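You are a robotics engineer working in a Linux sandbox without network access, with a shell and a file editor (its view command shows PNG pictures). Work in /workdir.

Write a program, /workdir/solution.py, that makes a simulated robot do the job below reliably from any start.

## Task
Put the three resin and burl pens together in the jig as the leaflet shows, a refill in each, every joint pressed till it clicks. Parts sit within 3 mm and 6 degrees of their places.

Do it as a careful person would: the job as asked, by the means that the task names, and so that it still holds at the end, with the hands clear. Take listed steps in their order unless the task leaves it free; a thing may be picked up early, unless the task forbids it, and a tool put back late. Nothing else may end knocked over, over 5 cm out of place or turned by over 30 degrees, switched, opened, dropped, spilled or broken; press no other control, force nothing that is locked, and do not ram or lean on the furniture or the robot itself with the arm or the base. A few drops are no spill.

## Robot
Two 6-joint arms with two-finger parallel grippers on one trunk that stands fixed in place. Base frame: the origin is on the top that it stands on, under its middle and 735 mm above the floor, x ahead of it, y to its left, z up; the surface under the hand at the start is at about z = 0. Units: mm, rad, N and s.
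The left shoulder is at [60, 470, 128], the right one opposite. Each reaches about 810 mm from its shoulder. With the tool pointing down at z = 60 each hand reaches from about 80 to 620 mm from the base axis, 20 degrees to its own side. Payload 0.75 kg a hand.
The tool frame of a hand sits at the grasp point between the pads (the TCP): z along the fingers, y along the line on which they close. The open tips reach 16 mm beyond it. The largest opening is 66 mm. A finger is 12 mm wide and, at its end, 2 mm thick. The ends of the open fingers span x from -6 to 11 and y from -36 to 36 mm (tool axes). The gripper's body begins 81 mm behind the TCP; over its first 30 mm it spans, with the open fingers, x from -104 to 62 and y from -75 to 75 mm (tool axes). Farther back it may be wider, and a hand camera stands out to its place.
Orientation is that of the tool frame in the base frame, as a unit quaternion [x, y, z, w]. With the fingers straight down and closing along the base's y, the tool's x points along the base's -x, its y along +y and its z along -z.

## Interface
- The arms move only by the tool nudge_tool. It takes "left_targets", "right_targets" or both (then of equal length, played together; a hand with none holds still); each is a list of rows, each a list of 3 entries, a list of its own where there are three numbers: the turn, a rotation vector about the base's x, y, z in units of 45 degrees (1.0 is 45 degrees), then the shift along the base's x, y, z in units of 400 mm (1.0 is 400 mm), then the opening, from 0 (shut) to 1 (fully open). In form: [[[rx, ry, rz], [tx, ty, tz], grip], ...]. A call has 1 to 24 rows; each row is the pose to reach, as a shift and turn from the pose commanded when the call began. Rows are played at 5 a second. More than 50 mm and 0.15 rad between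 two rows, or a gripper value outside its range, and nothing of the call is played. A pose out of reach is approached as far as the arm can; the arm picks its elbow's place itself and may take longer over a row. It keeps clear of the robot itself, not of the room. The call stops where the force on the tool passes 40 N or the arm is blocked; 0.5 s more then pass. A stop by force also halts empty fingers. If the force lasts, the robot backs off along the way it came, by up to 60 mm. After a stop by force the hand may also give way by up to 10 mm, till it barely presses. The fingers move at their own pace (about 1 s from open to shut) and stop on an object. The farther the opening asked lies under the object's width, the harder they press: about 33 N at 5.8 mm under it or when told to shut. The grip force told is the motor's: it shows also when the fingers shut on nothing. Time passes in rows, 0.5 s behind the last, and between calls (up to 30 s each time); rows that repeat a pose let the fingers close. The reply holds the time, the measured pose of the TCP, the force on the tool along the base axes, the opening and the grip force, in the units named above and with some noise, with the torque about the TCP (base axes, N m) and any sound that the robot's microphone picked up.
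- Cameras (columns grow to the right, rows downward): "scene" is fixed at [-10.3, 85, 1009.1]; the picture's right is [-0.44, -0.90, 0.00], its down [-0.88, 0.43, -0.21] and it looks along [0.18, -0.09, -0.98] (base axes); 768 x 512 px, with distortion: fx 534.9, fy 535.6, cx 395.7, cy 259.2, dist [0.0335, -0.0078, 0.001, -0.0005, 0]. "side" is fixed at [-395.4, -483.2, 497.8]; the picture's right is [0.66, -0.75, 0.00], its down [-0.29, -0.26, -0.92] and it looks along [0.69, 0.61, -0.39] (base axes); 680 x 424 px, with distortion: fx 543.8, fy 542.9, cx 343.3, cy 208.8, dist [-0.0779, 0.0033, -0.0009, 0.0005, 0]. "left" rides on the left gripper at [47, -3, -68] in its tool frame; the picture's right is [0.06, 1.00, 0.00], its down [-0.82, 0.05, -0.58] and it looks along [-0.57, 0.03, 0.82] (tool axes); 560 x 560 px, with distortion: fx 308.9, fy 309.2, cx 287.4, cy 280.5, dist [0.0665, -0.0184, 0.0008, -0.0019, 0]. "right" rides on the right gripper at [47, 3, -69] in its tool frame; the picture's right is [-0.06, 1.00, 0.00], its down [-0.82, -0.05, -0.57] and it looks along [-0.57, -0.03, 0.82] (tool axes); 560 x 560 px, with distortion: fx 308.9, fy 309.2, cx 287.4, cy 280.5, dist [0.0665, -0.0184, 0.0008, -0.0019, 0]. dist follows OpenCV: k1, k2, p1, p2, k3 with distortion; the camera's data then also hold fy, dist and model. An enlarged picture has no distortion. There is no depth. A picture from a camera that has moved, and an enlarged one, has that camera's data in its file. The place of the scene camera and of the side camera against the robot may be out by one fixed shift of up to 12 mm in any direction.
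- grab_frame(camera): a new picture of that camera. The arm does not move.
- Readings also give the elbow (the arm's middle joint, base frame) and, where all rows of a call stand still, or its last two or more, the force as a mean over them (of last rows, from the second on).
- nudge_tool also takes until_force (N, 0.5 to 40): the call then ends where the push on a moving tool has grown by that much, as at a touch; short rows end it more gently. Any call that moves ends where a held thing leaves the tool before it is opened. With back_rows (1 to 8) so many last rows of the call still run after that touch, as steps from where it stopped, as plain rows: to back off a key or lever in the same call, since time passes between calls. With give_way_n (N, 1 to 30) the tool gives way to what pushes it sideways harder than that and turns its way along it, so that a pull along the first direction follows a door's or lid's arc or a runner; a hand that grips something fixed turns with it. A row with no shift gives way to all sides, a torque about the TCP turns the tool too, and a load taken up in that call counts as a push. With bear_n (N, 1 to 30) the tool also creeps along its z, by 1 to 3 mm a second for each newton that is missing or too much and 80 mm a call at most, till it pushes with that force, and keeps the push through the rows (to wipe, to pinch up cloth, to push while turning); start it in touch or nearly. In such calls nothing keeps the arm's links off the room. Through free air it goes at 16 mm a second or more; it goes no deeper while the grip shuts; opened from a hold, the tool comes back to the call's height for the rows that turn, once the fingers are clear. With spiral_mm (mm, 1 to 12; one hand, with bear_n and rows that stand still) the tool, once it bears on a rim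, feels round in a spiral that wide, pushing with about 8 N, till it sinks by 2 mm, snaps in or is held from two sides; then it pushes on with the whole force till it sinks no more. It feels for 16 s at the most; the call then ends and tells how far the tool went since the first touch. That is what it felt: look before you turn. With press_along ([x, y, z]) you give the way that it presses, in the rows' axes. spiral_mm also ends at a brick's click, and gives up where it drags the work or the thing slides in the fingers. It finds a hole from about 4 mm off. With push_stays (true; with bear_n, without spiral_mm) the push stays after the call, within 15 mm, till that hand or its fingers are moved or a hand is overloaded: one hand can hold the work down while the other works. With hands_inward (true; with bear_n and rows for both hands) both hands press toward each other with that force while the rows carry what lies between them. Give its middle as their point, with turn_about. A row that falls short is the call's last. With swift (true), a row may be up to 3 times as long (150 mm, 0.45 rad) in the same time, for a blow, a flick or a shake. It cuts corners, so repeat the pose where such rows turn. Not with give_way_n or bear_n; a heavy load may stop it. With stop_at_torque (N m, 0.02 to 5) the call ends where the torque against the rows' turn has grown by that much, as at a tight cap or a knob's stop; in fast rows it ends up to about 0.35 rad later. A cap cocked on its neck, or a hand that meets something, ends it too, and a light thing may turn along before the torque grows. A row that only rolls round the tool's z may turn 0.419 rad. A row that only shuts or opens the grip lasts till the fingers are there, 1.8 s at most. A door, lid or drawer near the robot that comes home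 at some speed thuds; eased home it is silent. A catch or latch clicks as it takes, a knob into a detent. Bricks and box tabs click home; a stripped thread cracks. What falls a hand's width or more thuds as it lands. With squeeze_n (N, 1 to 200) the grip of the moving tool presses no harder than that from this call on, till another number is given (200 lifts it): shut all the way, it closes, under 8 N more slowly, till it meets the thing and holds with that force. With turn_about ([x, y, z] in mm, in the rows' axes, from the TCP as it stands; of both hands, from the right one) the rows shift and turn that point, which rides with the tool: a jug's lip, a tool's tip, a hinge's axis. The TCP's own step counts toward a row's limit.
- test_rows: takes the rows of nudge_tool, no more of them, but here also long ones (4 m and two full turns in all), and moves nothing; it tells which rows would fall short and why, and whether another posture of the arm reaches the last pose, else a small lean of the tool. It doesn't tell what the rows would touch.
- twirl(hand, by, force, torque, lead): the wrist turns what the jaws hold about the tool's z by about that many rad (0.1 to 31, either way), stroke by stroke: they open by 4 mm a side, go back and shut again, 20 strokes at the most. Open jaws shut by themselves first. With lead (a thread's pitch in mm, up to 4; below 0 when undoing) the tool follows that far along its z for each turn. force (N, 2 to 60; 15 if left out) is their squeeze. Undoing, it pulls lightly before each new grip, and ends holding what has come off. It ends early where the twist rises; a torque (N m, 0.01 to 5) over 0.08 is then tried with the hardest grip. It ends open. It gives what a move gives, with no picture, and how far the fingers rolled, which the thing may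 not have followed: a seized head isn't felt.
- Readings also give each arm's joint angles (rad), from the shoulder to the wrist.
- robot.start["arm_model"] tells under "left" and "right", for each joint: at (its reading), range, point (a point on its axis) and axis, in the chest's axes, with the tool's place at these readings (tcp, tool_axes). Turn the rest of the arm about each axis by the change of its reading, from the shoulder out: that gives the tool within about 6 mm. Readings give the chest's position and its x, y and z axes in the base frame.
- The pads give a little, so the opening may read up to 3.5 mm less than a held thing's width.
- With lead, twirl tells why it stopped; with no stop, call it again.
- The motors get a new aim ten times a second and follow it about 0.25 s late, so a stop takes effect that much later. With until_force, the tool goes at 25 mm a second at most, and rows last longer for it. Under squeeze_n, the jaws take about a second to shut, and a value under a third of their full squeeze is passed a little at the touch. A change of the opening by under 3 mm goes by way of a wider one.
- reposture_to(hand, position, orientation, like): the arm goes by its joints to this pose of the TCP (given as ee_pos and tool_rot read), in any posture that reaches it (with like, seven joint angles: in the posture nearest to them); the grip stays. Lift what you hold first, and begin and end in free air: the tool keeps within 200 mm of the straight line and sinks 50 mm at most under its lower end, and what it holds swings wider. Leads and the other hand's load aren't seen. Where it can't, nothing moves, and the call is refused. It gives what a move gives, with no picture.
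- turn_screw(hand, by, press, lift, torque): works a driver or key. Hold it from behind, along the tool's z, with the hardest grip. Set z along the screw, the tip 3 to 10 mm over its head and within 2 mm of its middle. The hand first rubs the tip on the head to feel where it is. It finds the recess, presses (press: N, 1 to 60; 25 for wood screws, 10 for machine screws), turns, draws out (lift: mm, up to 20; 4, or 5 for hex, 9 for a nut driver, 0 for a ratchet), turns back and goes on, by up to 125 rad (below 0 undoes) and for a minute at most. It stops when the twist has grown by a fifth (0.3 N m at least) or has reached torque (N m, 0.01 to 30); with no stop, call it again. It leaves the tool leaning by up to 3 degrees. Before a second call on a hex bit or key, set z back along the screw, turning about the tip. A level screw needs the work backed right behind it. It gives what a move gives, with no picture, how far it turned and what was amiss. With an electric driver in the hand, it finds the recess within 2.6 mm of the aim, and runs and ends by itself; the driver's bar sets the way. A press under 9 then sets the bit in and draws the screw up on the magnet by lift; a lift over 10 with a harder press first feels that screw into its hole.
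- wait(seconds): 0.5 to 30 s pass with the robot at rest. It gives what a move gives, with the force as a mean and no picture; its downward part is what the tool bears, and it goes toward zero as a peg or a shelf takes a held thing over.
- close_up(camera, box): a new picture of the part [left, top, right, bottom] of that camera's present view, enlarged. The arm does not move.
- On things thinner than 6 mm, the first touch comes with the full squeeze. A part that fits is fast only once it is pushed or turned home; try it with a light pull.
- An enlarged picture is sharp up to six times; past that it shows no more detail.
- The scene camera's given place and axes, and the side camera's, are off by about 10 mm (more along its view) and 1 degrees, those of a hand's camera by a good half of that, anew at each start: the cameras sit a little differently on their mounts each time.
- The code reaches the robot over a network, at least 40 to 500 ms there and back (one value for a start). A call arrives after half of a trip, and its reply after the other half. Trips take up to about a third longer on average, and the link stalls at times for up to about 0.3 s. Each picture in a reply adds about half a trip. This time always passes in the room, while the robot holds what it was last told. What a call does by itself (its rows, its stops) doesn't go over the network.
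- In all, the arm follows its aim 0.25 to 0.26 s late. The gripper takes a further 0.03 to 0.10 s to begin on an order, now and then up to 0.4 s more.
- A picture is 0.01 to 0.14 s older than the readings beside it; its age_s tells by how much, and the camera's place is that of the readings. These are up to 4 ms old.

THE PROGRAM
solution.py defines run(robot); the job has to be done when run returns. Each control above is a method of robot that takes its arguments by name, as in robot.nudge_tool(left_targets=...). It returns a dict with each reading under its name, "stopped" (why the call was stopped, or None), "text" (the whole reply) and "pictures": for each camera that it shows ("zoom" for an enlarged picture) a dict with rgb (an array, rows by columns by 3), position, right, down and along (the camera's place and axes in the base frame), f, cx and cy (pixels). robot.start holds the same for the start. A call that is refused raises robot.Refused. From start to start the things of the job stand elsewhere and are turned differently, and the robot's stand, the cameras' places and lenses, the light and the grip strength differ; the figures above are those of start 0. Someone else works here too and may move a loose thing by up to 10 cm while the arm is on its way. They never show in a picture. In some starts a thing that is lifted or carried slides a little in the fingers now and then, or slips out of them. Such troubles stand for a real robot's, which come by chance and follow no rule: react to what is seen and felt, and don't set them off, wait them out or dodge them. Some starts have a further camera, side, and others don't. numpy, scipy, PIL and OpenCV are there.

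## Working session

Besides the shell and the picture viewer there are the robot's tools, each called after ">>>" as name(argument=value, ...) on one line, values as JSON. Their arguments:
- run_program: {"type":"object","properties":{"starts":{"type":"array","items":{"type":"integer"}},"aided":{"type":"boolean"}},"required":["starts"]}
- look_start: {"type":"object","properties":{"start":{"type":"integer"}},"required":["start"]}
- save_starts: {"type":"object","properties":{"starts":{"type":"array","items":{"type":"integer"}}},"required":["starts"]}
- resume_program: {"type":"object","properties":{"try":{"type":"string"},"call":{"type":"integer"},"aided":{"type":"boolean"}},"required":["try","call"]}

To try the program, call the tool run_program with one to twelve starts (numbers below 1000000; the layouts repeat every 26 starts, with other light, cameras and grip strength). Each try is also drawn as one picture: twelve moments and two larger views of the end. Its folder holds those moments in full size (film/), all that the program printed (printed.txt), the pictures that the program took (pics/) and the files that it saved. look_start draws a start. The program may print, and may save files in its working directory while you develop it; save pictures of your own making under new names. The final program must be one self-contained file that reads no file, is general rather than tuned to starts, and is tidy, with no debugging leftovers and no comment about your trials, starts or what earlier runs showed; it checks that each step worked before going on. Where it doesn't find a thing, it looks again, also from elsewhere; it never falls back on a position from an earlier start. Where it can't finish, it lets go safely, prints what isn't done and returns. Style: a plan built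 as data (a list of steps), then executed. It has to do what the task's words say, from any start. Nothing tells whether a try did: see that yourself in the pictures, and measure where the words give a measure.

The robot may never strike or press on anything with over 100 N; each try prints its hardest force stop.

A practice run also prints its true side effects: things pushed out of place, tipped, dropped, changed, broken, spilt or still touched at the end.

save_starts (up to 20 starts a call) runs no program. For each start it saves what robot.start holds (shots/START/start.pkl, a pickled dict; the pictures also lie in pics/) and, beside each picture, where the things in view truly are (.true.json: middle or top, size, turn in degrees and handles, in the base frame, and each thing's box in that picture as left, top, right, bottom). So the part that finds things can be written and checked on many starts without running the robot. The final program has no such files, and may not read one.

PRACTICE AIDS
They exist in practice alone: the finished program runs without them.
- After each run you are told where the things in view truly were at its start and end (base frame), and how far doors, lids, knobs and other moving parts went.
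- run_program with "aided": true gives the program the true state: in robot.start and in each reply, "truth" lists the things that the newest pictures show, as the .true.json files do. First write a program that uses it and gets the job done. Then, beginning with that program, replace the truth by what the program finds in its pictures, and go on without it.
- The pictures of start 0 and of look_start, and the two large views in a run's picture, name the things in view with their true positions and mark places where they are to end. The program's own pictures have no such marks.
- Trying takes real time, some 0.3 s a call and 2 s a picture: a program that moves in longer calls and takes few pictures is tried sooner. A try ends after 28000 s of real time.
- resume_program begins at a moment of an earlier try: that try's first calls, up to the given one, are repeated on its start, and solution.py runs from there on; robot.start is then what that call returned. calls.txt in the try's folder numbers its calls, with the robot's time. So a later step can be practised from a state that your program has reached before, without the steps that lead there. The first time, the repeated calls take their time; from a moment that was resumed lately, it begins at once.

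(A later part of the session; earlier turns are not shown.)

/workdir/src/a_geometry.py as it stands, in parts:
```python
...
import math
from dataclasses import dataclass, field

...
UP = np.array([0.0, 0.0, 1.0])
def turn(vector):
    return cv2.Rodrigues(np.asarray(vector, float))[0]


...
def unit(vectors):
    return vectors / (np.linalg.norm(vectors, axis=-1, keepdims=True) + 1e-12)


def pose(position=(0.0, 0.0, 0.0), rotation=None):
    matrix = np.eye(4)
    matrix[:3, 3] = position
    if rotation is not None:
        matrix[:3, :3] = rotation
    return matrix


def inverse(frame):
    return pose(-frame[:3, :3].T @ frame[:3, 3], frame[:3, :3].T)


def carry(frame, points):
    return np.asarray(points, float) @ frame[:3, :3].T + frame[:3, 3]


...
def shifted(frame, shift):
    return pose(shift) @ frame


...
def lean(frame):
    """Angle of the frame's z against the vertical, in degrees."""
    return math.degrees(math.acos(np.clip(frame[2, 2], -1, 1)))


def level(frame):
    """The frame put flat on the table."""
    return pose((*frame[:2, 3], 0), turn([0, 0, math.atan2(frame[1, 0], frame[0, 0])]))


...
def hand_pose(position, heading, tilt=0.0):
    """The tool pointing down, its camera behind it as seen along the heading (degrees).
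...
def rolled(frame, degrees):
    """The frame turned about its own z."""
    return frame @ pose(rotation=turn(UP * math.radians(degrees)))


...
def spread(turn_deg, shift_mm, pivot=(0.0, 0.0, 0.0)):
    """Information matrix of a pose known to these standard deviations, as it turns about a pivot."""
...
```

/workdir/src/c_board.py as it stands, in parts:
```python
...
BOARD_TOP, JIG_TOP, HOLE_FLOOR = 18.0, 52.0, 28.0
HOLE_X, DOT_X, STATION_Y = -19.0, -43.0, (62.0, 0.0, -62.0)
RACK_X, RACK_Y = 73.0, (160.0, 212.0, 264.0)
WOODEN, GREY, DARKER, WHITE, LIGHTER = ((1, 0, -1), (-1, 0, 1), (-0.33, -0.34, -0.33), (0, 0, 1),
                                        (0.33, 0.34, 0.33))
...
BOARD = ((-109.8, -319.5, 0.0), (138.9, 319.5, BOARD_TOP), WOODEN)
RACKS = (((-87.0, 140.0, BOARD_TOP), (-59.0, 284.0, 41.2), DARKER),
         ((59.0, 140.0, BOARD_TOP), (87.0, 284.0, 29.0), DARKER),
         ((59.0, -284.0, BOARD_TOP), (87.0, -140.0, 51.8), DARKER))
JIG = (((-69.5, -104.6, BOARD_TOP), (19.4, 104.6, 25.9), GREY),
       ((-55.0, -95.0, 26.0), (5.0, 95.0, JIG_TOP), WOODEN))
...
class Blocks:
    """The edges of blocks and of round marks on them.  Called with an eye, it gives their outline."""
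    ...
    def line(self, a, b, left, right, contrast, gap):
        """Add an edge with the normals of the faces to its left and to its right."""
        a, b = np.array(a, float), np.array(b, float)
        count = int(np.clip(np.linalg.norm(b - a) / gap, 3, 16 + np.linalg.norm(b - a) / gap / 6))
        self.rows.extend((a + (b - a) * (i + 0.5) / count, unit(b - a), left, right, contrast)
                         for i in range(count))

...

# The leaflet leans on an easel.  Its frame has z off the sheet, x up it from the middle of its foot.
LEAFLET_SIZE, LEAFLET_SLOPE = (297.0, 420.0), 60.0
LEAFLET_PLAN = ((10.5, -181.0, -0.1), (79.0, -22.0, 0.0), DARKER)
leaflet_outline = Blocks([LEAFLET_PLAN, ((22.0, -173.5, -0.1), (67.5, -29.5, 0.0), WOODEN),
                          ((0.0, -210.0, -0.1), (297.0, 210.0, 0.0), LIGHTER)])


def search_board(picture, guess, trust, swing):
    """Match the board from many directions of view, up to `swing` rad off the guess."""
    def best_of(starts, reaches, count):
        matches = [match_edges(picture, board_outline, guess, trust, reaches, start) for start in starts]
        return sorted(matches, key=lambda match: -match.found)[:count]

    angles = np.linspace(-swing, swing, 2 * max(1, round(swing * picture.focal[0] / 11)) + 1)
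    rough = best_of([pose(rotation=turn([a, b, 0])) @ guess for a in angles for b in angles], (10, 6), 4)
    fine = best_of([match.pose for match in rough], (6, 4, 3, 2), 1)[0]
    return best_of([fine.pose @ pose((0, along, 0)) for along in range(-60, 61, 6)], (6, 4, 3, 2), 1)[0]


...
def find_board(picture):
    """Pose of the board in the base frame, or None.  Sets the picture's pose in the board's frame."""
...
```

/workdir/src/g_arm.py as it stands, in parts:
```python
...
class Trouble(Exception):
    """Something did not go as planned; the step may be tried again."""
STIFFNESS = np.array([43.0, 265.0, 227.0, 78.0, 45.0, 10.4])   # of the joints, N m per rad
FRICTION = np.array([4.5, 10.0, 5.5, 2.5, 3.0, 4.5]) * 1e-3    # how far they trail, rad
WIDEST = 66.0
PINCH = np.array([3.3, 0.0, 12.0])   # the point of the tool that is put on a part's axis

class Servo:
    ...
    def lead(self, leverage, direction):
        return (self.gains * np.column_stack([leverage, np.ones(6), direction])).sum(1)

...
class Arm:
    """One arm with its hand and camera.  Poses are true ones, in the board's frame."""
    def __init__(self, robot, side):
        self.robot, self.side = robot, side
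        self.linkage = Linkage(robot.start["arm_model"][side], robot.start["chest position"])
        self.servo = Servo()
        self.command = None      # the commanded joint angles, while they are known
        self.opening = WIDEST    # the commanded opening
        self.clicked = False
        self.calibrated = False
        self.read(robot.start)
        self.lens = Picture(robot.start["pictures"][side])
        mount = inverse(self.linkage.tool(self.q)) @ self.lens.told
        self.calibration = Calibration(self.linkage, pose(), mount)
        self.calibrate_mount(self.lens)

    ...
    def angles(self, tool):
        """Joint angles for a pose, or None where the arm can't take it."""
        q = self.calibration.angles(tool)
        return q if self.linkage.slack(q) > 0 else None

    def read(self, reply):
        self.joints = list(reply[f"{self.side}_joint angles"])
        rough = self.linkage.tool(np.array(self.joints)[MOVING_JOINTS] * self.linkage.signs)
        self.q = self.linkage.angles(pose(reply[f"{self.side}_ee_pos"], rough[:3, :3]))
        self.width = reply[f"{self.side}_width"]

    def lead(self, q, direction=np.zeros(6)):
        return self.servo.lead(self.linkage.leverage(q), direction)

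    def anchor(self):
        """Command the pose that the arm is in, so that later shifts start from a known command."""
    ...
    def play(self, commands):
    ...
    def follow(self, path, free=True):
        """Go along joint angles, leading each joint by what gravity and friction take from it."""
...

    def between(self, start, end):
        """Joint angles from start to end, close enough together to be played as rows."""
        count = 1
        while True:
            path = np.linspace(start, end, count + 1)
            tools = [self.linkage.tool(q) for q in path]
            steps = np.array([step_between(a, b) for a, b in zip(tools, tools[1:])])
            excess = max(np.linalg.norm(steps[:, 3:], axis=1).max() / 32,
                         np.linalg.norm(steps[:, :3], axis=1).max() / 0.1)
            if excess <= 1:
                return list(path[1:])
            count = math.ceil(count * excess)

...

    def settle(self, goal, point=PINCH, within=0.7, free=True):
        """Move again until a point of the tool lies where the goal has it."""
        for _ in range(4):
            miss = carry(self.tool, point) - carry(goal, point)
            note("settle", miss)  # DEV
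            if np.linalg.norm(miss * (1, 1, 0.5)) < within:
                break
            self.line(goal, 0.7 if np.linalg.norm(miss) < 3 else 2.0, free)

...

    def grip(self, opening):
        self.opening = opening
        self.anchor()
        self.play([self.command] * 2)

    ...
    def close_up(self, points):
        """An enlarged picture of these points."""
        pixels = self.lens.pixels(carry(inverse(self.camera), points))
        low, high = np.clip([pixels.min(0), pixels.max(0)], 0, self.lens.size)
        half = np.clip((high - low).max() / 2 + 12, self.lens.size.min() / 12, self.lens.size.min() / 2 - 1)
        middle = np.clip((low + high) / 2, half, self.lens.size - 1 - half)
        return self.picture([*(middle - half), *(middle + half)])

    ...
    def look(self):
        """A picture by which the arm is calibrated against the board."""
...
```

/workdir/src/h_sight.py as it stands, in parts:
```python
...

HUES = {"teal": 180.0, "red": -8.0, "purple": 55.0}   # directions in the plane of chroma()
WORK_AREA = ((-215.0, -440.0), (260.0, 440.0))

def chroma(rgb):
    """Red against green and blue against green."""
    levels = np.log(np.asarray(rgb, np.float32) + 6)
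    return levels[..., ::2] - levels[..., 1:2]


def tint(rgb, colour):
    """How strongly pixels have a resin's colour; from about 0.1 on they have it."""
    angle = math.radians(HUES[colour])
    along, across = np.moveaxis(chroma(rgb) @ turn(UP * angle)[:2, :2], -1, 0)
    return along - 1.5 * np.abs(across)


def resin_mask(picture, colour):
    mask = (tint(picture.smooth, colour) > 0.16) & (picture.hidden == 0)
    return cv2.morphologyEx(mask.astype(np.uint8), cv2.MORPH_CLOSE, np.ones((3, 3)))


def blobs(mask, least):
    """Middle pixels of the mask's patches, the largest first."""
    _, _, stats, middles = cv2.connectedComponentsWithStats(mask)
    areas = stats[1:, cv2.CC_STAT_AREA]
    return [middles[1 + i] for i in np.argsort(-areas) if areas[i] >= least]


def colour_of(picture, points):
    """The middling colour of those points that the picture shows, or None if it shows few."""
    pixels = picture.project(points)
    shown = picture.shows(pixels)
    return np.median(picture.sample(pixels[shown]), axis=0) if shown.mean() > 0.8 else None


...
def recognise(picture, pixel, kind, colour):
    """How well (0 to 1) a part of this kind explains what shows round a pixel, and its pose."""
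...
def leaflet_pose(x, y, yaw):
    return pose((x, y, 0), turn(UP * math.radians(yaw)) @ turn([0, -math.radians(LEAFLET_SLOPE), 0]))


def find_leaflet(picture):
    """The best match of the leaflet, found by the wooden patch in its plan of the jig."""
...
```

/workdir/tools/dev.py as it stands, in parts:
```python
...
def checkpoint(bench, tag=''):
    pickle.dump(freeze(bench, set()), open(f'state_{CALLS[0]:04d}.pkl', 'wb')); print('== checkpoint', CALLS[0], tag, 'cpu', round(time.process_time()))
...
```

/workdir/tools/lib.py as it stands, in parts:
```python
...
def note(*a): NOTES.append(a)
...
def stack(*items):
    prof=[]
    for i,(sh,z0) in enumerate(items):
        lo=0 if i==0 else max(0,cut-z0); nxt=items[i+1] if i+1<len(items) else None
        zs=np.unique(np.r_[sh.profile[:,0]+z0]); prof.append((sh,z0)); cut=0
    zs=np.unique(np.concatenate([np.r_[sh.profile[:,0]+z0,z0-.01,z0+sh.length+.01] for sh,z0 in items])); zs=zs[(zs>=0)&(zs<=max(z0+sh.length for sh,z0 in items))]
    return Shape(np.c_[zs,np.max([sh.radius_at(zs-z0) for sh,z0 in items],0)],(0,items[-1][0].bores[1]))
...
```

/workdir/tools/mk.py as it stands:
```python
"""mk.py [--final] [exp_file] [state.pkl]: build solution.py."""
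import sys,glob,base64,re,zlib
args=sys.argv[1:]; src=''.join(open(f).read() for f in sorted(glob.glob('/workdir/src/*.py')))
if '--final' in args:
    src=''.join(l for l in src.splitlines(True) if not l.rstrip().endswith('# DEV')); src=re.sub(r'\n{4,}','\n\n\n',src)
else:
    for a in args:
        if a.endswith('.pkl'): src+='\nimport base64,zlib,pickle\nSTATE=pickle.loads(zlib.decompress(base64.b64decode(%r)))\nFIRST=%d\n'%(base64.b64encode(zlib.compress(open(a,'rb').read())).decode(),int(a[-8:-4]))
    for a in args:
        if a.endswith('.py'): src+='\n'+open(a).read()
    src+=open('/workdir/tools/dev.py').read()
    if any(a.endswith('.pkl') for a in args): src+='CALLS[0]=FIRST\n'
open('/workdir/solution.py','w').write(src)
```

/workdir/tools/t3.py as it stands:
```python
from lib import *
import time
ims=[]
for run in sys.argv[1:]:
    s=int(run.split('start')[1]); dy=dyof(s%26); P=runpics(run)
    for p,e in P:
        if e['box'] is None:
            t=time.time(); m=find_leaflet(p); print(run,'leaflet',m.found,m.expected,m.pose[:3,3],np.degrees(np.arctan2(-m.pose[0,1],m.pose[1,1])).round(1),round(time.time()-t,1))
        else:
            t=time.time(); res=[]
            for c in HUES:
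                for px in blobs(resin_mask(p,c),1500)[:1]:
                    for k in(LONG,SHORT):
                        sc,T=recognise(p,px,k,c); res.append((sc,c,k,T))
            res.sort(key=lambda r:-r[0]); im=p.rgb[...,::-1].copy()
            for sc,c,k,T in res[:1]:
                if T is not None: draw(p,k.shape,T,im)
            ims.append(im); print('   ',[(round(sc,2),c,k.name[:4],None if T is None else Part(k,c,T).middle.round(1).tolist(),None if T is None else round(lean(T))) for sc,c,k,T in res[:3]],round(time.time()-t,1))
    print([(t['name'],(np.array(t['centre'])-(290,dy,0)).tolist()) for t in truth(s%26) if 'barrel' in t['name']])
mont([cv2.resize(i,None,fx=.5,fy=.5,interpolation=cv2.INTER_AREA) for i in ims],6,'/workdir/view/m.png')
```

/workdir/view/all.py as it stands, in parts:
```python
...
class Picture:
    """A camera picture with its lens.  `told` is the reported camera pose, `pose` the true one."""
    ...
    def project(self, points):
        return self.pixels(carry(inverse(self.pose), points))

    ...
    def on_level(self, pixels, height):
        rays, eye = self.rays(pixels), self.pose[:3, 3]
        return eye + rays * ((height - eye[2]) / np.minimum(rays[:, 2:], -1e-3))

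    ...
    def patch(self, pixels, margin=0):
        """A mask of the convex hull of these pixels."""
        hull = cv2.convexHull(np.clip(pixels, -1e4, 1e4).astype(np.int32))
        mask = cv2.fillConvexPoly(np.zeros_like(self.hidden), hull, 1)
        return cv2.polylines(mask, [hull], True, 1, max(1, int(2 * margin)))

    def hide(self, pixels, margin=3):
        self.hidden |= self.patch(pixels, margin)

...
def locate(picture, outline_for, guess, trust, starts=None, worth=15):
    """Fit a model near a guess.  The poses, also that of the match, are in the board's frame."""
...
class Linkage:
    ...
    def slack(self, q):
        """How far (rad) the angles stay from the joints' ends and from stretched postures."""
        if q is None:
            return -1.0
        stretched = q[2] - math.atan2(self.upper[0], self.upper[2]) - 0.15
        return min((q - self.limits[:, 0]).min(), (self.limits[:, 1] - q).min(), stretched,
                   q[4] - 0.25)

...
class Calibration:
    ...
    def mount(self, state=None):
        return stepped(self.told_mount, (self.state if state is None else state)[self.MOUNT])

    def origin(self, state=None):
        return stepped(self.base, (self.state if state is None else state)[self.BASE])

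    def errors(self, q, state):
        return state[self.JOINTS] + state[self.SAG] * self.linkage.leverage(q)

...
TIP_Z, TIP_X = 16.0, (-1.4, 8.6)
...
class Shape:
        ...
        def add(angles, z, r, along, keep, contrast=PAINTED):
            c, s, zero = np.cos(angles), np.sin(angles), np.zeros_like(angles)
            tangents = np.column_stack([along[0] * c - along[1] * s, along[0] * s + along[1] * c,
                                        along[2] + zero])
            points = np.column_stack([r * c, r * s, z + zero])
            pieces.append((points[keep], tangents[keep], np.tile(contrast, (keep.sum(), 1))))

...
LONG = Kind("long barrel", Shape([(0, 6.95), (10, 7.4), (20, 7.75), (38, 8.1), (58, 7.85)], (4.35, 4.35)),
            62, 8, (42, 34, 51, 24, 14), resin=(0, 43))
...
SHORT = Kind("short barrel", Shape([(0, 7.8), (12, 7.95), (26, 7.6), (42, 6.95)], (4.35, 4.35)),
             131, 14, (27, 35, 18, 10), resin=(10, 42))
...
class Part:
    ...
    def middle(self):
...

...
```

View /workdir/view/m.png

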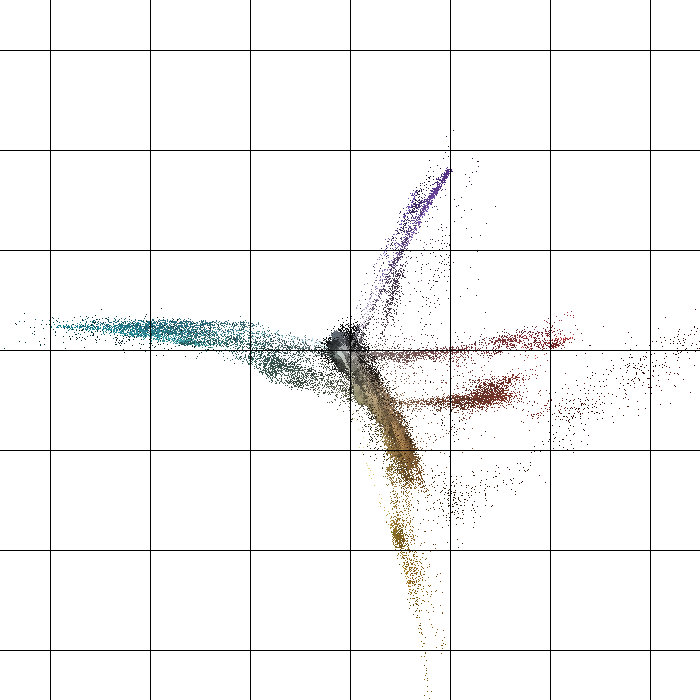

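```bash
cd /workdir; python3 - <<'E'
s=open('src/c_board.py').read()
a=s.index('# The leaflet leans'); b=s.index('def search_board')
s=s[:a]+'''# The leaflet leans on an easel.  Its frame has z off the sheet, x up it from the middle of its foot.
LEAFLET_SHEET, LEAFLET_SLOPE = ((6.0, -210.0, -0.1), (303.0, 210.0, 0.0), LIGHTER), 60.0
LEAFLET_PLAN = ((17.0, -181.0, -0.1), (85.5, -22.0, 0.0), DARKER)
leaflet_outline = Blocks([LEAFLET_SHEET, LEAFLET_PLAN, ((28.0, -173.5, -0.1), (74.0, -29.5, 0.0), WOODEN)])


'''+s[b:]
open('src/c_board.py','w').write(s)
s=open('src/h_sight.py').read()
s=s.replace('''HUES = {"teal": 180.0, "red": -8.0, "purple": 55.0}   # directions in the plane of chroma()
''','''# A resin's chroma (u, v) lies where a * u + b * v + c is positive for each of its rows.
RESINS = {"teal": ((-1, -0.5, -0.12), (-1, 0, -0.12), (-0.35, -1, 0.1), (0, 1, 0.42)),
          "red": ((1, 0.55, -0.15), (1, 0, -0.19), (0.25, -1, 0.05), (0, 1, 0.48)),
          "purple": ((0.5, 1, -0.2), (1, -0.1, -0.03), (-0.8, 1, 0.0))}
''')
a=s.index('def tint'); b=s.index('def blobs')
s=s[:a]+'''def tint(rgb, colour):
    """Positive where pixels have a resin's colour."""
    rows = np.array(RESINS[colour], np.float32)
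    return (chroma(rgb) @ rows[:, :2].T + rows[:, 2]).min(-1)


def resin_mask(picture, colour):
    soft = cv2.GaussianBlur(picture.smooth, (0, 0), 0.5 + picture.focal[0] / 1000)
    mask = (tint(soft, colour) > 0) & (soft.max(-1) > 35) & (picture.hidden == 0)
    return cv2.morphologyEx(mask.astype(np.uint8), cv2.MORPH_CLOSE, np.ones((3, 3)))


'''+s[b:]
open('src/h_sight.py','w').write(s)
E
sed -i 's/HUES/RESINS/' tools/t3.py
cat > src/i_space.py <<'E'
# ------------------------------------------------------------------------------------ keeping clear

PARKED = np.array([0.25, -0.45, 1.6, 0.0, 1.75, 0.0])   # for the left arm; the right one mirrors it
PEGS = [(0.0, side * y, 4.0, 37.0) for side in (1, -1) for y in RACK_Y]   # x, y, radius, top
POSTS = [(-RACK_X, -y, 6.8, 55.0) for y in RACK_Y]
CLUTTER_FROM, CLUTTER_TOP = 405.0, 110.0   # other things stand beyond the board's ends


def box_points(low, high, gap):
    """Points on the faces of a box."""
    axes = [np.linspace(a, b, math.ceil((b - a) / gap) + 1) for a, b in zip(low, high)]
    grid = np.stack(np.meshgrid(*axes), -1).reshape(-1, 3)
    return grid[((grid == low) | (grid == high)).any(1)]


# Rail, hand camera, the housing opposite it, and the wrist.
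HAND_BODY = np.vstack([box_points((-22, -75, -111), (22, 75, -81), 15),
                       box_points((22, -18, -105), (62, 18, -64), 14),
                       box_points((-104, -24, -155), (-22, 24, -94), 17),
                       box_points((-32, -42, -235), (32, 42, -111), 22)])


def hand_points(opening):
    """Points of the hand in the tool's frame, and the room (mm) that each needs round it."""
    fingers = [(x, side * y, TIP_Z - depth) for depth in (0, 4, 9, 15, 22, 30, 40, 50, 62, 76)
               for x in np.linspace(TIP_X[0] - 0.355 * min(depth, 60), TIP_X[1] + 0.2 * min(depth, 60), 4)
               for y in (opening / 2, opening / 2 + 1.8 + 0.432 * min(depth, 62)) for side in (1, -1)]
    room = np.r_[[0.04 * (TIP_Z - z) for _, _, z in fingers], np.full(len(HAND_BODY), 5.0)]
    return np.vstack([fingers, HAND_BODY]), room


def block(low, high, frame=np.eye(4), rounding=0.0):
    """An obstacle: its pose, half sizes, and the radius by which it is larger than these."""
    return frame @ pose(np.add(low, high) / 2), np.subtract(high, low) / 2 - rounding, rounding


def column(frame, radius, height):
    return block((-radius, -radius, 0), (radius, radius, height), frame, min(0.6 * radius, height / 2))


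class Obstacles:
    def __init__(self, blocks):
        frames, self.halves, self.roundings = map(np.array, zip(*blocks))
        self.places, self.axes = frames[:, :3, 3], frames[:, :3, :3]

    def distances(self, points, which=slice(None)):
        local = (points - self.places[which, None]) @ self.axes[which]
        beyond = np.abs(local) - self.halves[which, None]
        return (np.linalg.norm(np.maximum(beyond, 0), axis=2) + np.minimum(beyond.max(2), 0)
                - self.roundings[which, None])

    def gaps(self, arm, q, opening, load=np.zeros((0, 3))):
        """The room left between each near obstacle and the hand, its load and its forearm."""
        frames = [arm.calibration.origin() @ frame
                  for frame in arm.linkage.frames(q + arm.calibration.errors(q, arm.calibration.state))]
        points, room = HANDS[min(HANDS, key=lambda width: abs(width - opening))]
        points = np.vstack([carry(frames[5], points), carry(frames[5], load),
                            np.linspace(frames[2][:3, 3], frames[3][:3, 3], 9)])
        room = np.r_[room, np.zeros(len(load)), np.full(9, 42.0)]
        near = self.distances(points[::23]).min(1) < 90
        return np.append((self.distances(points, near) - room).min(1), 40.0)


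HANDS = {opening: hand_points(opening) for opening in range(4, 67, 2)}


def raised(arm, q, height):
    """The posture with the tool at least so high, drawn in as far as its reach asks."""
    tool = arm.calibration.tool(q)
    if tool[2, 3] >= height:
        return q
    inward = unit((carry(arm.calibration.origin(), arm.linkage.shoulder) - tool[:3, 3]) * (1, 1, 0))
    for pull in range(0, 200, 15):
        lifted = arm.angles(shifted(tool, UP * (height - tool[2, 3]) + inward * pull))
        if lifted is not None and np.abs(lifted - q).max() < 1.3:
            return lifted
    return q + (0, -(height - tool[2, 3]) / 450, 0, 0, 0, 0)


def route(arm, goal, obstacles, load):
    """Joint angles on the lowest way to the goal that keeps clear, slowing at each corner."""
    ends = [arm.q, goal]
    places = np.array([arm.calibration.tool(q)[:3, 3] for q in ends])
    spare = [obstacles.gaps(arm, q, arm.opening, load).min() - 1.5 for q in ends]

    def margin(q):
        away = np.linalg.norm(places - arm.calibration.tool(q)[:3, 3], axis=1)
        return obstacles.gaps(arm, q, arm.opening, load).min() - min(15, *(spare + 0.12 * away))

    tried = []
    for height in (0, *(places[:, 2].min() + np.array([40, 80, 125, 175, 230, 290]))):
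        corners = [ends[0], raised(arm, ends[0], height), raised(arm, goal, height), goal]
        path = [q for a, b in zip(corners, corners[1:]) if np.abs(b - a).max() > 1e-6
                for q in arm.between(a, b, eased=True)] or [goal]
        tried.append((min(margin(q) for a, b in zip([arm.q, *path], path) for q in ((a + b) / 2, b)), path))
        if tried[-1][0] >= 0:
            return path
    least, path = max(tried, key=lambda scored: scored[0])
    note("tight route", least)  # DEV
    if least < -8:
        raise Trouble(f"no clear way for the {arm.side} arm")
    return path


E
python3 - <<'E'
s=open('/workdir/src/g_arm.py').read()
s=s.replace('''    def between(self, start, end):
''','''    def between(self, start, end, eased=False):
''')
s=s.replace('''            path = np.linspace(start, end, count + 1)
''','''            shares = np.linspace(0, 1, count + 1)
            path = start + np.outer((1 - np.cos(math.pi * shares)) / 2 if eased else shares, end - start)
''')
s=s.replace('''        count = 1
        while True:''','''        count = 4 if eased else 1
        while True:''')
s=s.replace("axis=1).max() / 32,","axis=1).max() / 38,").replace("axis=1).max() / 0.1)","axis=1).max() / 0.12)")
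a=s.index('    def settle('); b=s.index('    def grip(')
s=s[:a]+'''    def slopes(self, q, point):
        """How a point of the tool moves with each joint, in mm per rad."""
        frames = self.linkage.frames(q)
        place = carry(frames[-1], point)
        return self.calibration.origin()[:3, :3] @ np.column_stack(
            [np.cross(frame[:3, 2 if i in (0, 3, 5) else 1], place - frame[:3, 3])
             for i, frame in enumerate(frames)])

    def settle(self, goal, point=PINCH, within=0.6):
        """Bring a point of the tool to where the goal has it, by the joints that stick least."""
        weights = np.array([1, 1, 0.5])
        for _ in range(5):
            miss = carry(goal, point) - carry(self.tool, point)
            note("settle", miss)  # DEV
            if np.linalg.norm(miss * weights) < within:
                break
            if np.linalg.norm(miss) > 2.5:
                self.line(goal, 1.0)
                continue
            slopes = weights[:, None] * self.slopes(self.q, point) * NIMBLE
            step = NIMBLE * (slopes.T @ np.linalg.solve(slopes @ slopes.T + 0.03 * np.eye(3), miss * weights))
            direction = np.sign(step) * (np.abs(step) > 0.0005)
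            commands = [self.q + share * (step + self.lead(self.q, direction) - self.lead(self.q))
                        + self.lead(self.q) for share in (0.5, 0.8, 1, 1, 1)]
            self.play(commands + [self.q + step + self.lead(self.q)])

    def bear(self, goal, point, force, extra=0.0):
        """Push with a force (N, a vector) at a point of the tool, which is to stay at the goal.

        Returns by how much the joints miss the goal; `extra` is added to their commands.
        """
        q = self.calibration.angles(goal)
        if q is None:
            raise Trouble(f"the {self.side} arm can't press there")
        twist = force @ self.slopes(q, point) / 1000 / STIFFNESS
        command = q + self.lead(q, np.clip(twist / 0.004, -1, 1)) + twist + extra
        self.anchor()
        self.play(self.between(self.command, (self.command + command) / 2)
                  + self.between((self.command + command) / 2, command))
        return q - self.q

'''+s[b:]
s=s.replace('''WIDEST = 66.0
''','''NIMBLE = np.array([1.0, 0.6, 1.0, 3.0, 3.0, 0.0]) * 1e-3       # their shares in a fine correction
WIDEST = 66.0
''')
open('/workdir/src/g_arm.py','w').write(s)
E
cat > src/j_bench.py <<'E'
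# ------------------------------------------------------------------------------------ the bench

PENS = {"teal": "gold", "red": "silver", "purple": "black"}   # resin and metal, as in the leaflet
NO_LOAD = np.zeros((0, 3))
AHEAD, ASIDE = (-0.5, 0.0, 1.0), (-0.16, 0.3, 1.0)   # lines of sight: between the fingers, past a load


class Bench:
    """What is known of the things on the bench, and the looking that keeps it true."""

    def __init__(self, robot):
        self.robot = robot
        self.arms = [Arm(robot, side) for side in ("left", "right")]
        self.parked = []
        self.jig = pose()
        self.leaflet = None
        self.stations = {}      # the y of each pen's hole in the jig
        self.parts = [Part(kind, colour) for kind in (LONG, SHORT) for colour in PENS]
        self.held = None        # the part in a hand
        self.holder = None      # that hand's arm
        self.hold = None        # the part's pose in the tool's frame

    def placed(self, but=()):
        return [part for part in self.parts
                if part.pose is not None and part is not self.held and part not in but]

    # Moving about

    def obstacles(self, but=()):
        blocks = [block((-900, -1500, -50), (900, 1500, 0))]
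        blocks += [block(low, high) for low, high, _ in (BOARD, *RACKS)]
        blocks += [block(low, high, self.jig) for low, high, _ in JIG]
        blocks += [column(pose((x, y, 0)), radius, top) for x, y, radius, top in PEGS + POSTS]
        for part in self.placed(but):
            blocks.append(column(part.pose, part.kind.shape.radius, part.kind.shape.length))
            if part.kind.shape.clip:
                blocks.append(block(*part.kind.shape.clip[:2], part.pose))
        for side in (1, -1):
            edge = max([CLUTTER_FROM] + [side * part.middle[1] + 25 for part in self.placed()])
            blocks.append(block((-130, side * (edge + 200) - 200, 0), (400, side * (edge + 200) + 200, CLUTTER_TOP)))
        if self.leaflet is None:
            blocks.append(block((0, -400, -150), (305, 400, 0), leaflet_pose(160, 0, 0)))
        else:
            blocks.append(block((0, -210, -150), (305, 210, 0), self.leaflet))
        stand = self.arms[0].calibration.origin()
        blocks += [column(stand, 56, 90), column(stand, 24, 700)]
        for arm in self.arms:
            foot = arm.calibration.origin() @ pose((*arm.linkage.shoulder[:2], 0))
            blocks += [column(foot, 105, 22), column(foot, 68, 150)]
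        return Obstacles(blocks)

    def load(self, arm):
        return carry(self.hold, self.held.kind.shape.surface()[::3]) if arm is self.holder else NO_LOAD

    def travel(self, arm, tool):
        """Take an arm to a pose, with the other one out of the way."""
        for other in self.arms:
            if other is not arm:
                self.park(other)
        goal = arm.angles(tool)
        if goal is None:
            raise Trouble(f"out of the {arm.side} arm's reach")
        self.parked = [other for other in self.parked if other is not arm]
        arm.follow(route(arm, goal, self.obstacles(), self.load(arm)))

    def park(self, arm):
        if arm not in self.parked:
            goal = PARKED * (1 if arm.side == "left" else -1, 1, 1, 1, 1, 1)
            arm.follow(route(arm, goal, self.obstacles(), self.load(arm)))
            self.parked.append(arm)

    def vantage(self, point, distance, heading, arms, sight=AHEAD, tilt=0):
        """An arm and a pose from which its camera sees a point, about along a heading."""
        obstacles, options = self.obstacles(), []
        for arm in arms:
            for swing in (0, 15, -15, 30, -30, 50, -50, 75, -75):
                for more in (0, 12, 24, 36):
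                    for side in (1, -1):
                        tool = hand_pose((0, 0, 0), heading + swing, tilt + more)
                        seen = arm.calibration.mount()[:3, 3] + distance * unit(np.multiply(sight, (1, side, 1)))
                        tool = shifted(tool, point - carry(tool, seen))
                        q = arm.angles(tool)
                        if q is not None and arm.linkage.slack(q) > 0.1:
                            options.append((abs(swing) + 1.5 * more + 10 * (arm in self.parked), arm, tool, q))
        for _, arm, tool, q in sorted(options, key=lambda option: option[0]):
            if obstacles.gaps(arm, q, arm.opening, self.load(arm)).min() > 15:
                return arm, tool
        raise Trouble("no place to look from")

    def view(self, point, distance, heading, arms, **options):
        """Go and look at a point.  Returns the arm and its picture."""
        arm, tool = self.vantage(np.asarray(point, float), distance, heading, arms, **options)
        self.travel(arm, tool)
        return arm, arm.look()

    # Looking

    def screen(self, picture, point, but=()):
        """Hide in the picture the known parts that are nearer to its camera than a point."""
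        eye = picture.pose[:3, 3]
        surfaces = [part.surface() for part in self.placed(but)]
        if self.held and self.held not in but:
            surfaces.append(carry(self.holder.tool @ self.hold, self.held.kind.shape.surface()))
        for surface in surfaces:
            if (np.linalg.norm(surface.mean(0) - eye) < np.linalg.norm(point - eye)
                    and carry(inverse(picture.pose), surface)[:, 2].min() > 20):
                picture.hide(picture.project(surface), picture.focal[0] / 300)

    def find_bench(self):
        """Tell the arms roughly where the board is: by a fixed camera, else by their own."""
        def pictures():
            yield from (Picture(self.robot.start["pictures"][name]) for name in ("scene", "side")
                        if name in self.robot.start["pictures"])
            for arm in self.arms:
                arm.line(shifted(arm.tool, (-130, 0, 90)), 20)
            yield Picture(self.robot.grab_frame(camera="scene")["pictures"]["scene"])
            yield from (arm.picture() for arm in self.arms)

        for picture in pictures():
            board = find_board(picture)
            if board is not None:
                for arm in self.arms:
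                    arm.calibration.base = inverse(board)
                return
        raise Trouble("the board is not in sight")

    def find_jig(self, picture, wander=2.0):
        """Measure the jig again, if the picture shows it; the pens go with it."""
        yaws = np.arange(-3, 3.1) * 5 if wander > 10 else [0]
        match = locate(picture, jig_outline, self.jig, spread((0.15, 0.15, wander / 2), (wander, wander, 0.5)),
                       [rolled(self.jig, yaw) for yaw in yaws], worth=50)
        note("fit", picture, "jig", match.pose, match, np.degrees(match.pose[1, 0]).round(1))  # DEV
        if match.share < 0.5 or match.found < 60:
            return False
        change = level(match.pose) @ inverse(self.jig)
        self.jig = level(match.pose)
        for part in self.parts:
            if part.fitted:
                part.pose = change @ part.pose
        return True

    def survey(self):
        """Find the jig, the leaflet and every part, and tell their colours."""
        self.find_bench()
        slots = {(kind, y): pose((kind.rack[0], kind.rack[1] * y, kind.rack[2]))
                 for kind in (NIB, BAND, CAP, REFILL) for y in RACK_Y}
        racked = {slot: Part(slot[0], "", frame, racked=True) for slot, frame in slots.items()}
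        self.parts += racked.values()
        colours = {key: [] for key in (*slots, *STATION_Y)}
        leaflets = []

        def study(picture):
            leaflets.append(find_leaflet(picture))
            best = max(leaflets, key=lambda match: match.found * match.share)
            if best.share > 0.5 and best.found > 70:
                self.leaflet = best.pose
            jig_shows = self.find_jig(picture, 2.0 if any(colours[y] for y in STATION_Y) else 15.0)
            ring = 3 * turn(UP * math.pi / 4)[:, 0] * [(1, 1, 0), (1, -1, 0), (-1, 1, 0), (-1, -1, 0)]
            for key, found in colours.items():
                if key in slots:
                    found.append(colour_of(picture, carry(slots[key], key[0].shape.surface(
                        key[0].pinches[0] - 3, key[0].pinches[0] + 1) * (0.6, 0.6, 1))))
                elif jig_shows:
                    found.append(colour_of(picture, carry(self.jig, ring + (DOT_X, key, JIG_TOP))))
                found[:] = [colour for colour in found if colour is not None]
            return self.leaflet is not None and all(colours.values())

        self.sweep([part for part in self.parts if part.pose is None], (0, -400, 0), study)
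        if not all(colours.values()):
            raise Trouble("the jig or a rack is not in sight")
        colour = {key: np.median(found, axis=0) for key, found in colours.items()}
        note("colours", {(key if key in STATION_Y else (key[0].name, key[1])): c.round() for key, c in colour.items()})  # DEV
        self.stations = dict(zip(PENS, max(permutations(STATION_Y), key=lambda order: sum(
            min(0.1, tint(colour[y], resin)) for y, resin in zip(order, PENS)))))
        for kind in (NIB, BAND, CAP):
            gold = min(RACK_Y, key=lambda y: chroma(colour[kind, y])[1] - np.log(colour[kind, y].mean()) / 4)
            black, silver = sorted(set(RACK_Y) - {gold}, key=lambda y: colour[kind, y].mean())
            for y, metal in ((gold, "gold"), (silver, "silver"), (black, "black")):
                racked[kind, y].colour = metal
        for y, resin in zip(RACK_Y, PENS):
            racked[REFILL, y].colour = resin

    def sweep(self, missing, near, study=lambda picture: True):
        """Look over the work area, beginning near a point, until the missing parts are found."""
        doubt = {part: 0.0 for part in missing}
        rounds = [([(-10, y, 18) for y in (-330, -110, 110, 330)], 0),
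                  ([(x, y, 18) for x in (-130, 90) for y in (-300, -100, 100, 300)], None),
                  ([(x, y, 18) for x in (-100, 100) for y in (-380, -200, 0, 200, 380)], 0)]
        for points, heading in rounds:
            for point in sorted(points, key=lambda point: np.linalg.norm(np.subtract(point, near))):
                try:
                    arm, picture = self.view(point, 330 if heading == 0 else 260,
                                             -70 * np.sign(point[1]) if heading is None else heading, self.arms)
                except Trouble as trouble:
                    note("no view", point, trouble)  # DEV
                    continue
                if arm.calibrated:
                    studied = study(picture)
                    self.spot(arm, picture, doubt)
                    if studied and min(doubt.values(), default=1) > (0.72 if points is rounds[0][0] else 0.55):
                        return
        for part, score in doubt.items():
            if score < 0.45:
                part.pose = None

    def spot(self, arm, picture, scores):
        """Look closely at whatever in the picture may be one of the parts that are sought."""
        for colour in {part.colour for part in scores}:
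            sought = [part for part in scores if part.colour == colour]
            known = [part for part in self.placed() if scores.get(part, 1) > 0.72]
            for pixel in self.candidates(picture, sought[0], known):
                if all(scores[part] > 0.72 for part in sought):
                    break
                point = picture.on_level(pixel, 30)[0]
                zoom = arm.close_up(point + 48 * np.vstack([np.eye(3), -np.eye(3)]))
                self.screen(zoom, point, [part for part in self.parts if part not in known])
                kinds = (LONG, SHORT) if sought[0].kind.resin else {part.kind for part in sought}
                score, frame, kind = max(((*recognise(zoom, zoom.project(point), kind, colour), kind)
                                          for kind in kinds), key=lambda scored: scored[0])
                note("spot", colour, kind.name, round(score, 2), point, frame if frame is None else (Part(kind, colour, frame).middle, round(lean(frame))))  # DEV
                for part in sought:
                    if part.kind is kind and score > max(scores[part], 0.35):
                        scores[part], part.pose = score, frame

    def candidates(self, picture, part, known):
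        """Pixels where something has a part's colour and is none of the known things."""
        mask = resin_mask(picture, part.colour)
        for other in known:
            if other.colour == part.colour and other.kind.resin:
                mask &= 1 - picture.patch(picture.project(other.surface()), 3)
        for y in STATION_Y:
            dot = np.array([(DOT_X + dx, y + dy, JIG_TOP) for dx in (-6, 6) for dy in (-6, 6)])
            mask &= 1 - picture.patch(picture.project(carry(self.jig, dot)), 2)
        pixels = []
        for pixel in blobs(mask, 25):
            point = picture.on_level(pixel, 30)[0]
            printed = self.leaflet is not None and (carry(inverse(self.leaflet), point) * (1, 1, 1))[2] < 4 \
                and abs(carry(inverse(self.leaflet), point)[1]) < 205
            if (np.all((point[:2] > WORK_AREA[0]) & (point[:2] < WORK_AREA[1])) and not printed
                    and np.linalg.norm(point - picture.pose[:3, 3]) < 520):
                pixels.append(pixel)
        return pixels[:4]


E
sed -i 's/^from dataclasses import dataclass, field/from dataclasses import dataclass\nfrom itertools import permutations/' src/a_geometry.py
cat > exp/s2.py <<'E'
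def run(robot):
    b=Bench(robot); b.survey()
    print('RESULT',b.stations,None if b.leaflet is None else b.leaflet[:3,3],[p.colour for p in b.parts[6:]])
    for p in b.parts[:6]: print('RESULT',p,None if p.pose is None else (p.middle,round(lean(p.pose))))
    checkpoint(b)
E
python3 tools/t3.py 017_start3 017_start6 017_start24 | sed 's/np.float64//g' | cut -c1-170; python3 tools/mk.py exp/s2.py
```

```text
017_start3 leaflet 128 128 [200.35  43.67   0.22] 7.1 0.4
    [(0.66, 'teal', 'shor', [-70.7, -329.3, 8.1], 92), ((0.37), 'teal', 'long', [-69.3, -321.6, 8.5], 89)] 0.4
017_start3 leaflet 213 213 [196.13  41.38   1.27] 7.6 0.4
    [(0.75, 'teal', 'long', [72.8, -59.5, 47.2], 0), ((0.56), 'purple', 'shor', [115.9, -59.5, 39.1], 0), ((0.3), 'purple', 'long', [150.6, -53.9, 7.6], 89)] 1.1
    [(0.59, 'red', 'shor', [-138.0, -224.0, 21.6], 0), ((0.12), 'red', 'long', [-133.0, -243.5, 8.2], 91)] 0.5
017_start3 leaflet 226 237 [196.38  29.91   0.36] 7.3 0.4
    [(0.68, 'red', 'long', [127.0, 163.4, 47.2], 0), ((0.35), 'red', 'shor', [160.8, 172.9, 7.8], 91), ((0.16), 'teal', 'shor', [273.7, 171.8, 7.9], 89)] 1.2
017_start3 leaflet 45 199 [ 40.54 348.12  -0.11] 5.9 0.4
    [(0.96, 'purple', 'long', [6.7, 350.6, 8.1], 90), ((0.56), 'purple', 'shor', [6.8, 342.0, 8.0], 91)] 0.4
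[('long teal barrel', [72.0, -70.0, 47.0]), ('short teal barrel', [-70.0, -342.0, 7.0]), ('long red barrel', [127.0, 164.0, 47.0]), ('short red barrel', [-138.0, -234.0, 
017_start6 leaflet 40 140 [  38.05 -145.58    0.16] 0.6 0.4
017_start6 leaflet 204 205 [194.58  83.51   1.9 ] -0.1 0.4
    [((0.61), 'teal', 'shor', [-34.7, -202.9, 39.6], 0), ((0.21), 'teal', 'long', [-17.5, -214.4, 26.1], 91)] 0.4
017_start6 leaflet 243 249 [195.81  83.54  -0.07] -0.6 0.4
    [(0.72, 'red', 'long', [22.0, 173.0, 46.8], 0), ((0.35), 'red', 'shor', [34.1, 178.6, 26.2], 91)] 0.5
    [(0.8, 'red', 'shor', [97.5, 57.8, 39.3], 0), ((0.21), 'red', 'long', [117.2, 55.4, 25.9], 90)] 0.7
017_start6 leaflet 53 173 [ 50.45 344.62   0.22] -0.0 0.4
    [(0.94, 'teal', 'long', [187.7, 296.0, 8.3], 90), ((0.69), 'teal', 'shor', [181.6, 291.2, 8.1], 90)] 0.5
    [] 0.1
[('long teal barrel', [188.0, 296.0, 7.0]), ('short teal barrel', [-35.0, -203.0, 39.0]), ('long red barrel', [22.0, 173.0, 47.0]), ('short red barrel', [98.0, 58.0, 39.0
017_start24 leaflet 88 90 [174.14 -87.32  -0.21] 4.3 0.4
017_start24 leaflet 206 215 [173.19 -85.82   0.89] 3.8 0.4
    [(0.86, 'teal', 'long', [-139.8, -40.8, 7.6], 91), ((0.61), 'teal', 'shor', [-132.0, -41.2, 8.3], 89)] 0.5
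    [(0.72, 'teal', 'shor', [-9.9, -131.8, 39.4], 0), ((0.19), 'purple', 'shor', [75.3, -104.1, 26.3], 90), ((0.19), 'teal', 'long', [-10.7, -131.8, 25.9], 90)] 0.9
    [(0.86, 'red', 'shor', [128.3, -38.8, 39.2], 0), ((0.34), 'red', 'long', [167.0, -31.7, 8.1], 88), ((0.17), 'purple', 'shor', [244.8, 9.2, 8.2], 90)] 1.0
017_start24 leaflet 110 112 [175.8  -86.89  -0.57] 4.5 0.4
017_start24 leaflet 55 203 [ 48.61 347.6   -0.01] -0.2 0.4
    [((0.42), 'red', 'long', [-149.8, 209.1, 28.8], 0), ((0.06), 'red', 'shor', [-147.9, 204.4, 21.4], 0)] 0.5
    [] 0.1
[('long teal barrel', [-140.0, -41.0, 7.0]), ('short teal barrel', [-10.0, -132.0, 39.0]), ('long red barrel', [-150.0, 209.0, 29.0]), ('short red barrel', [128.0, -39.0,
```

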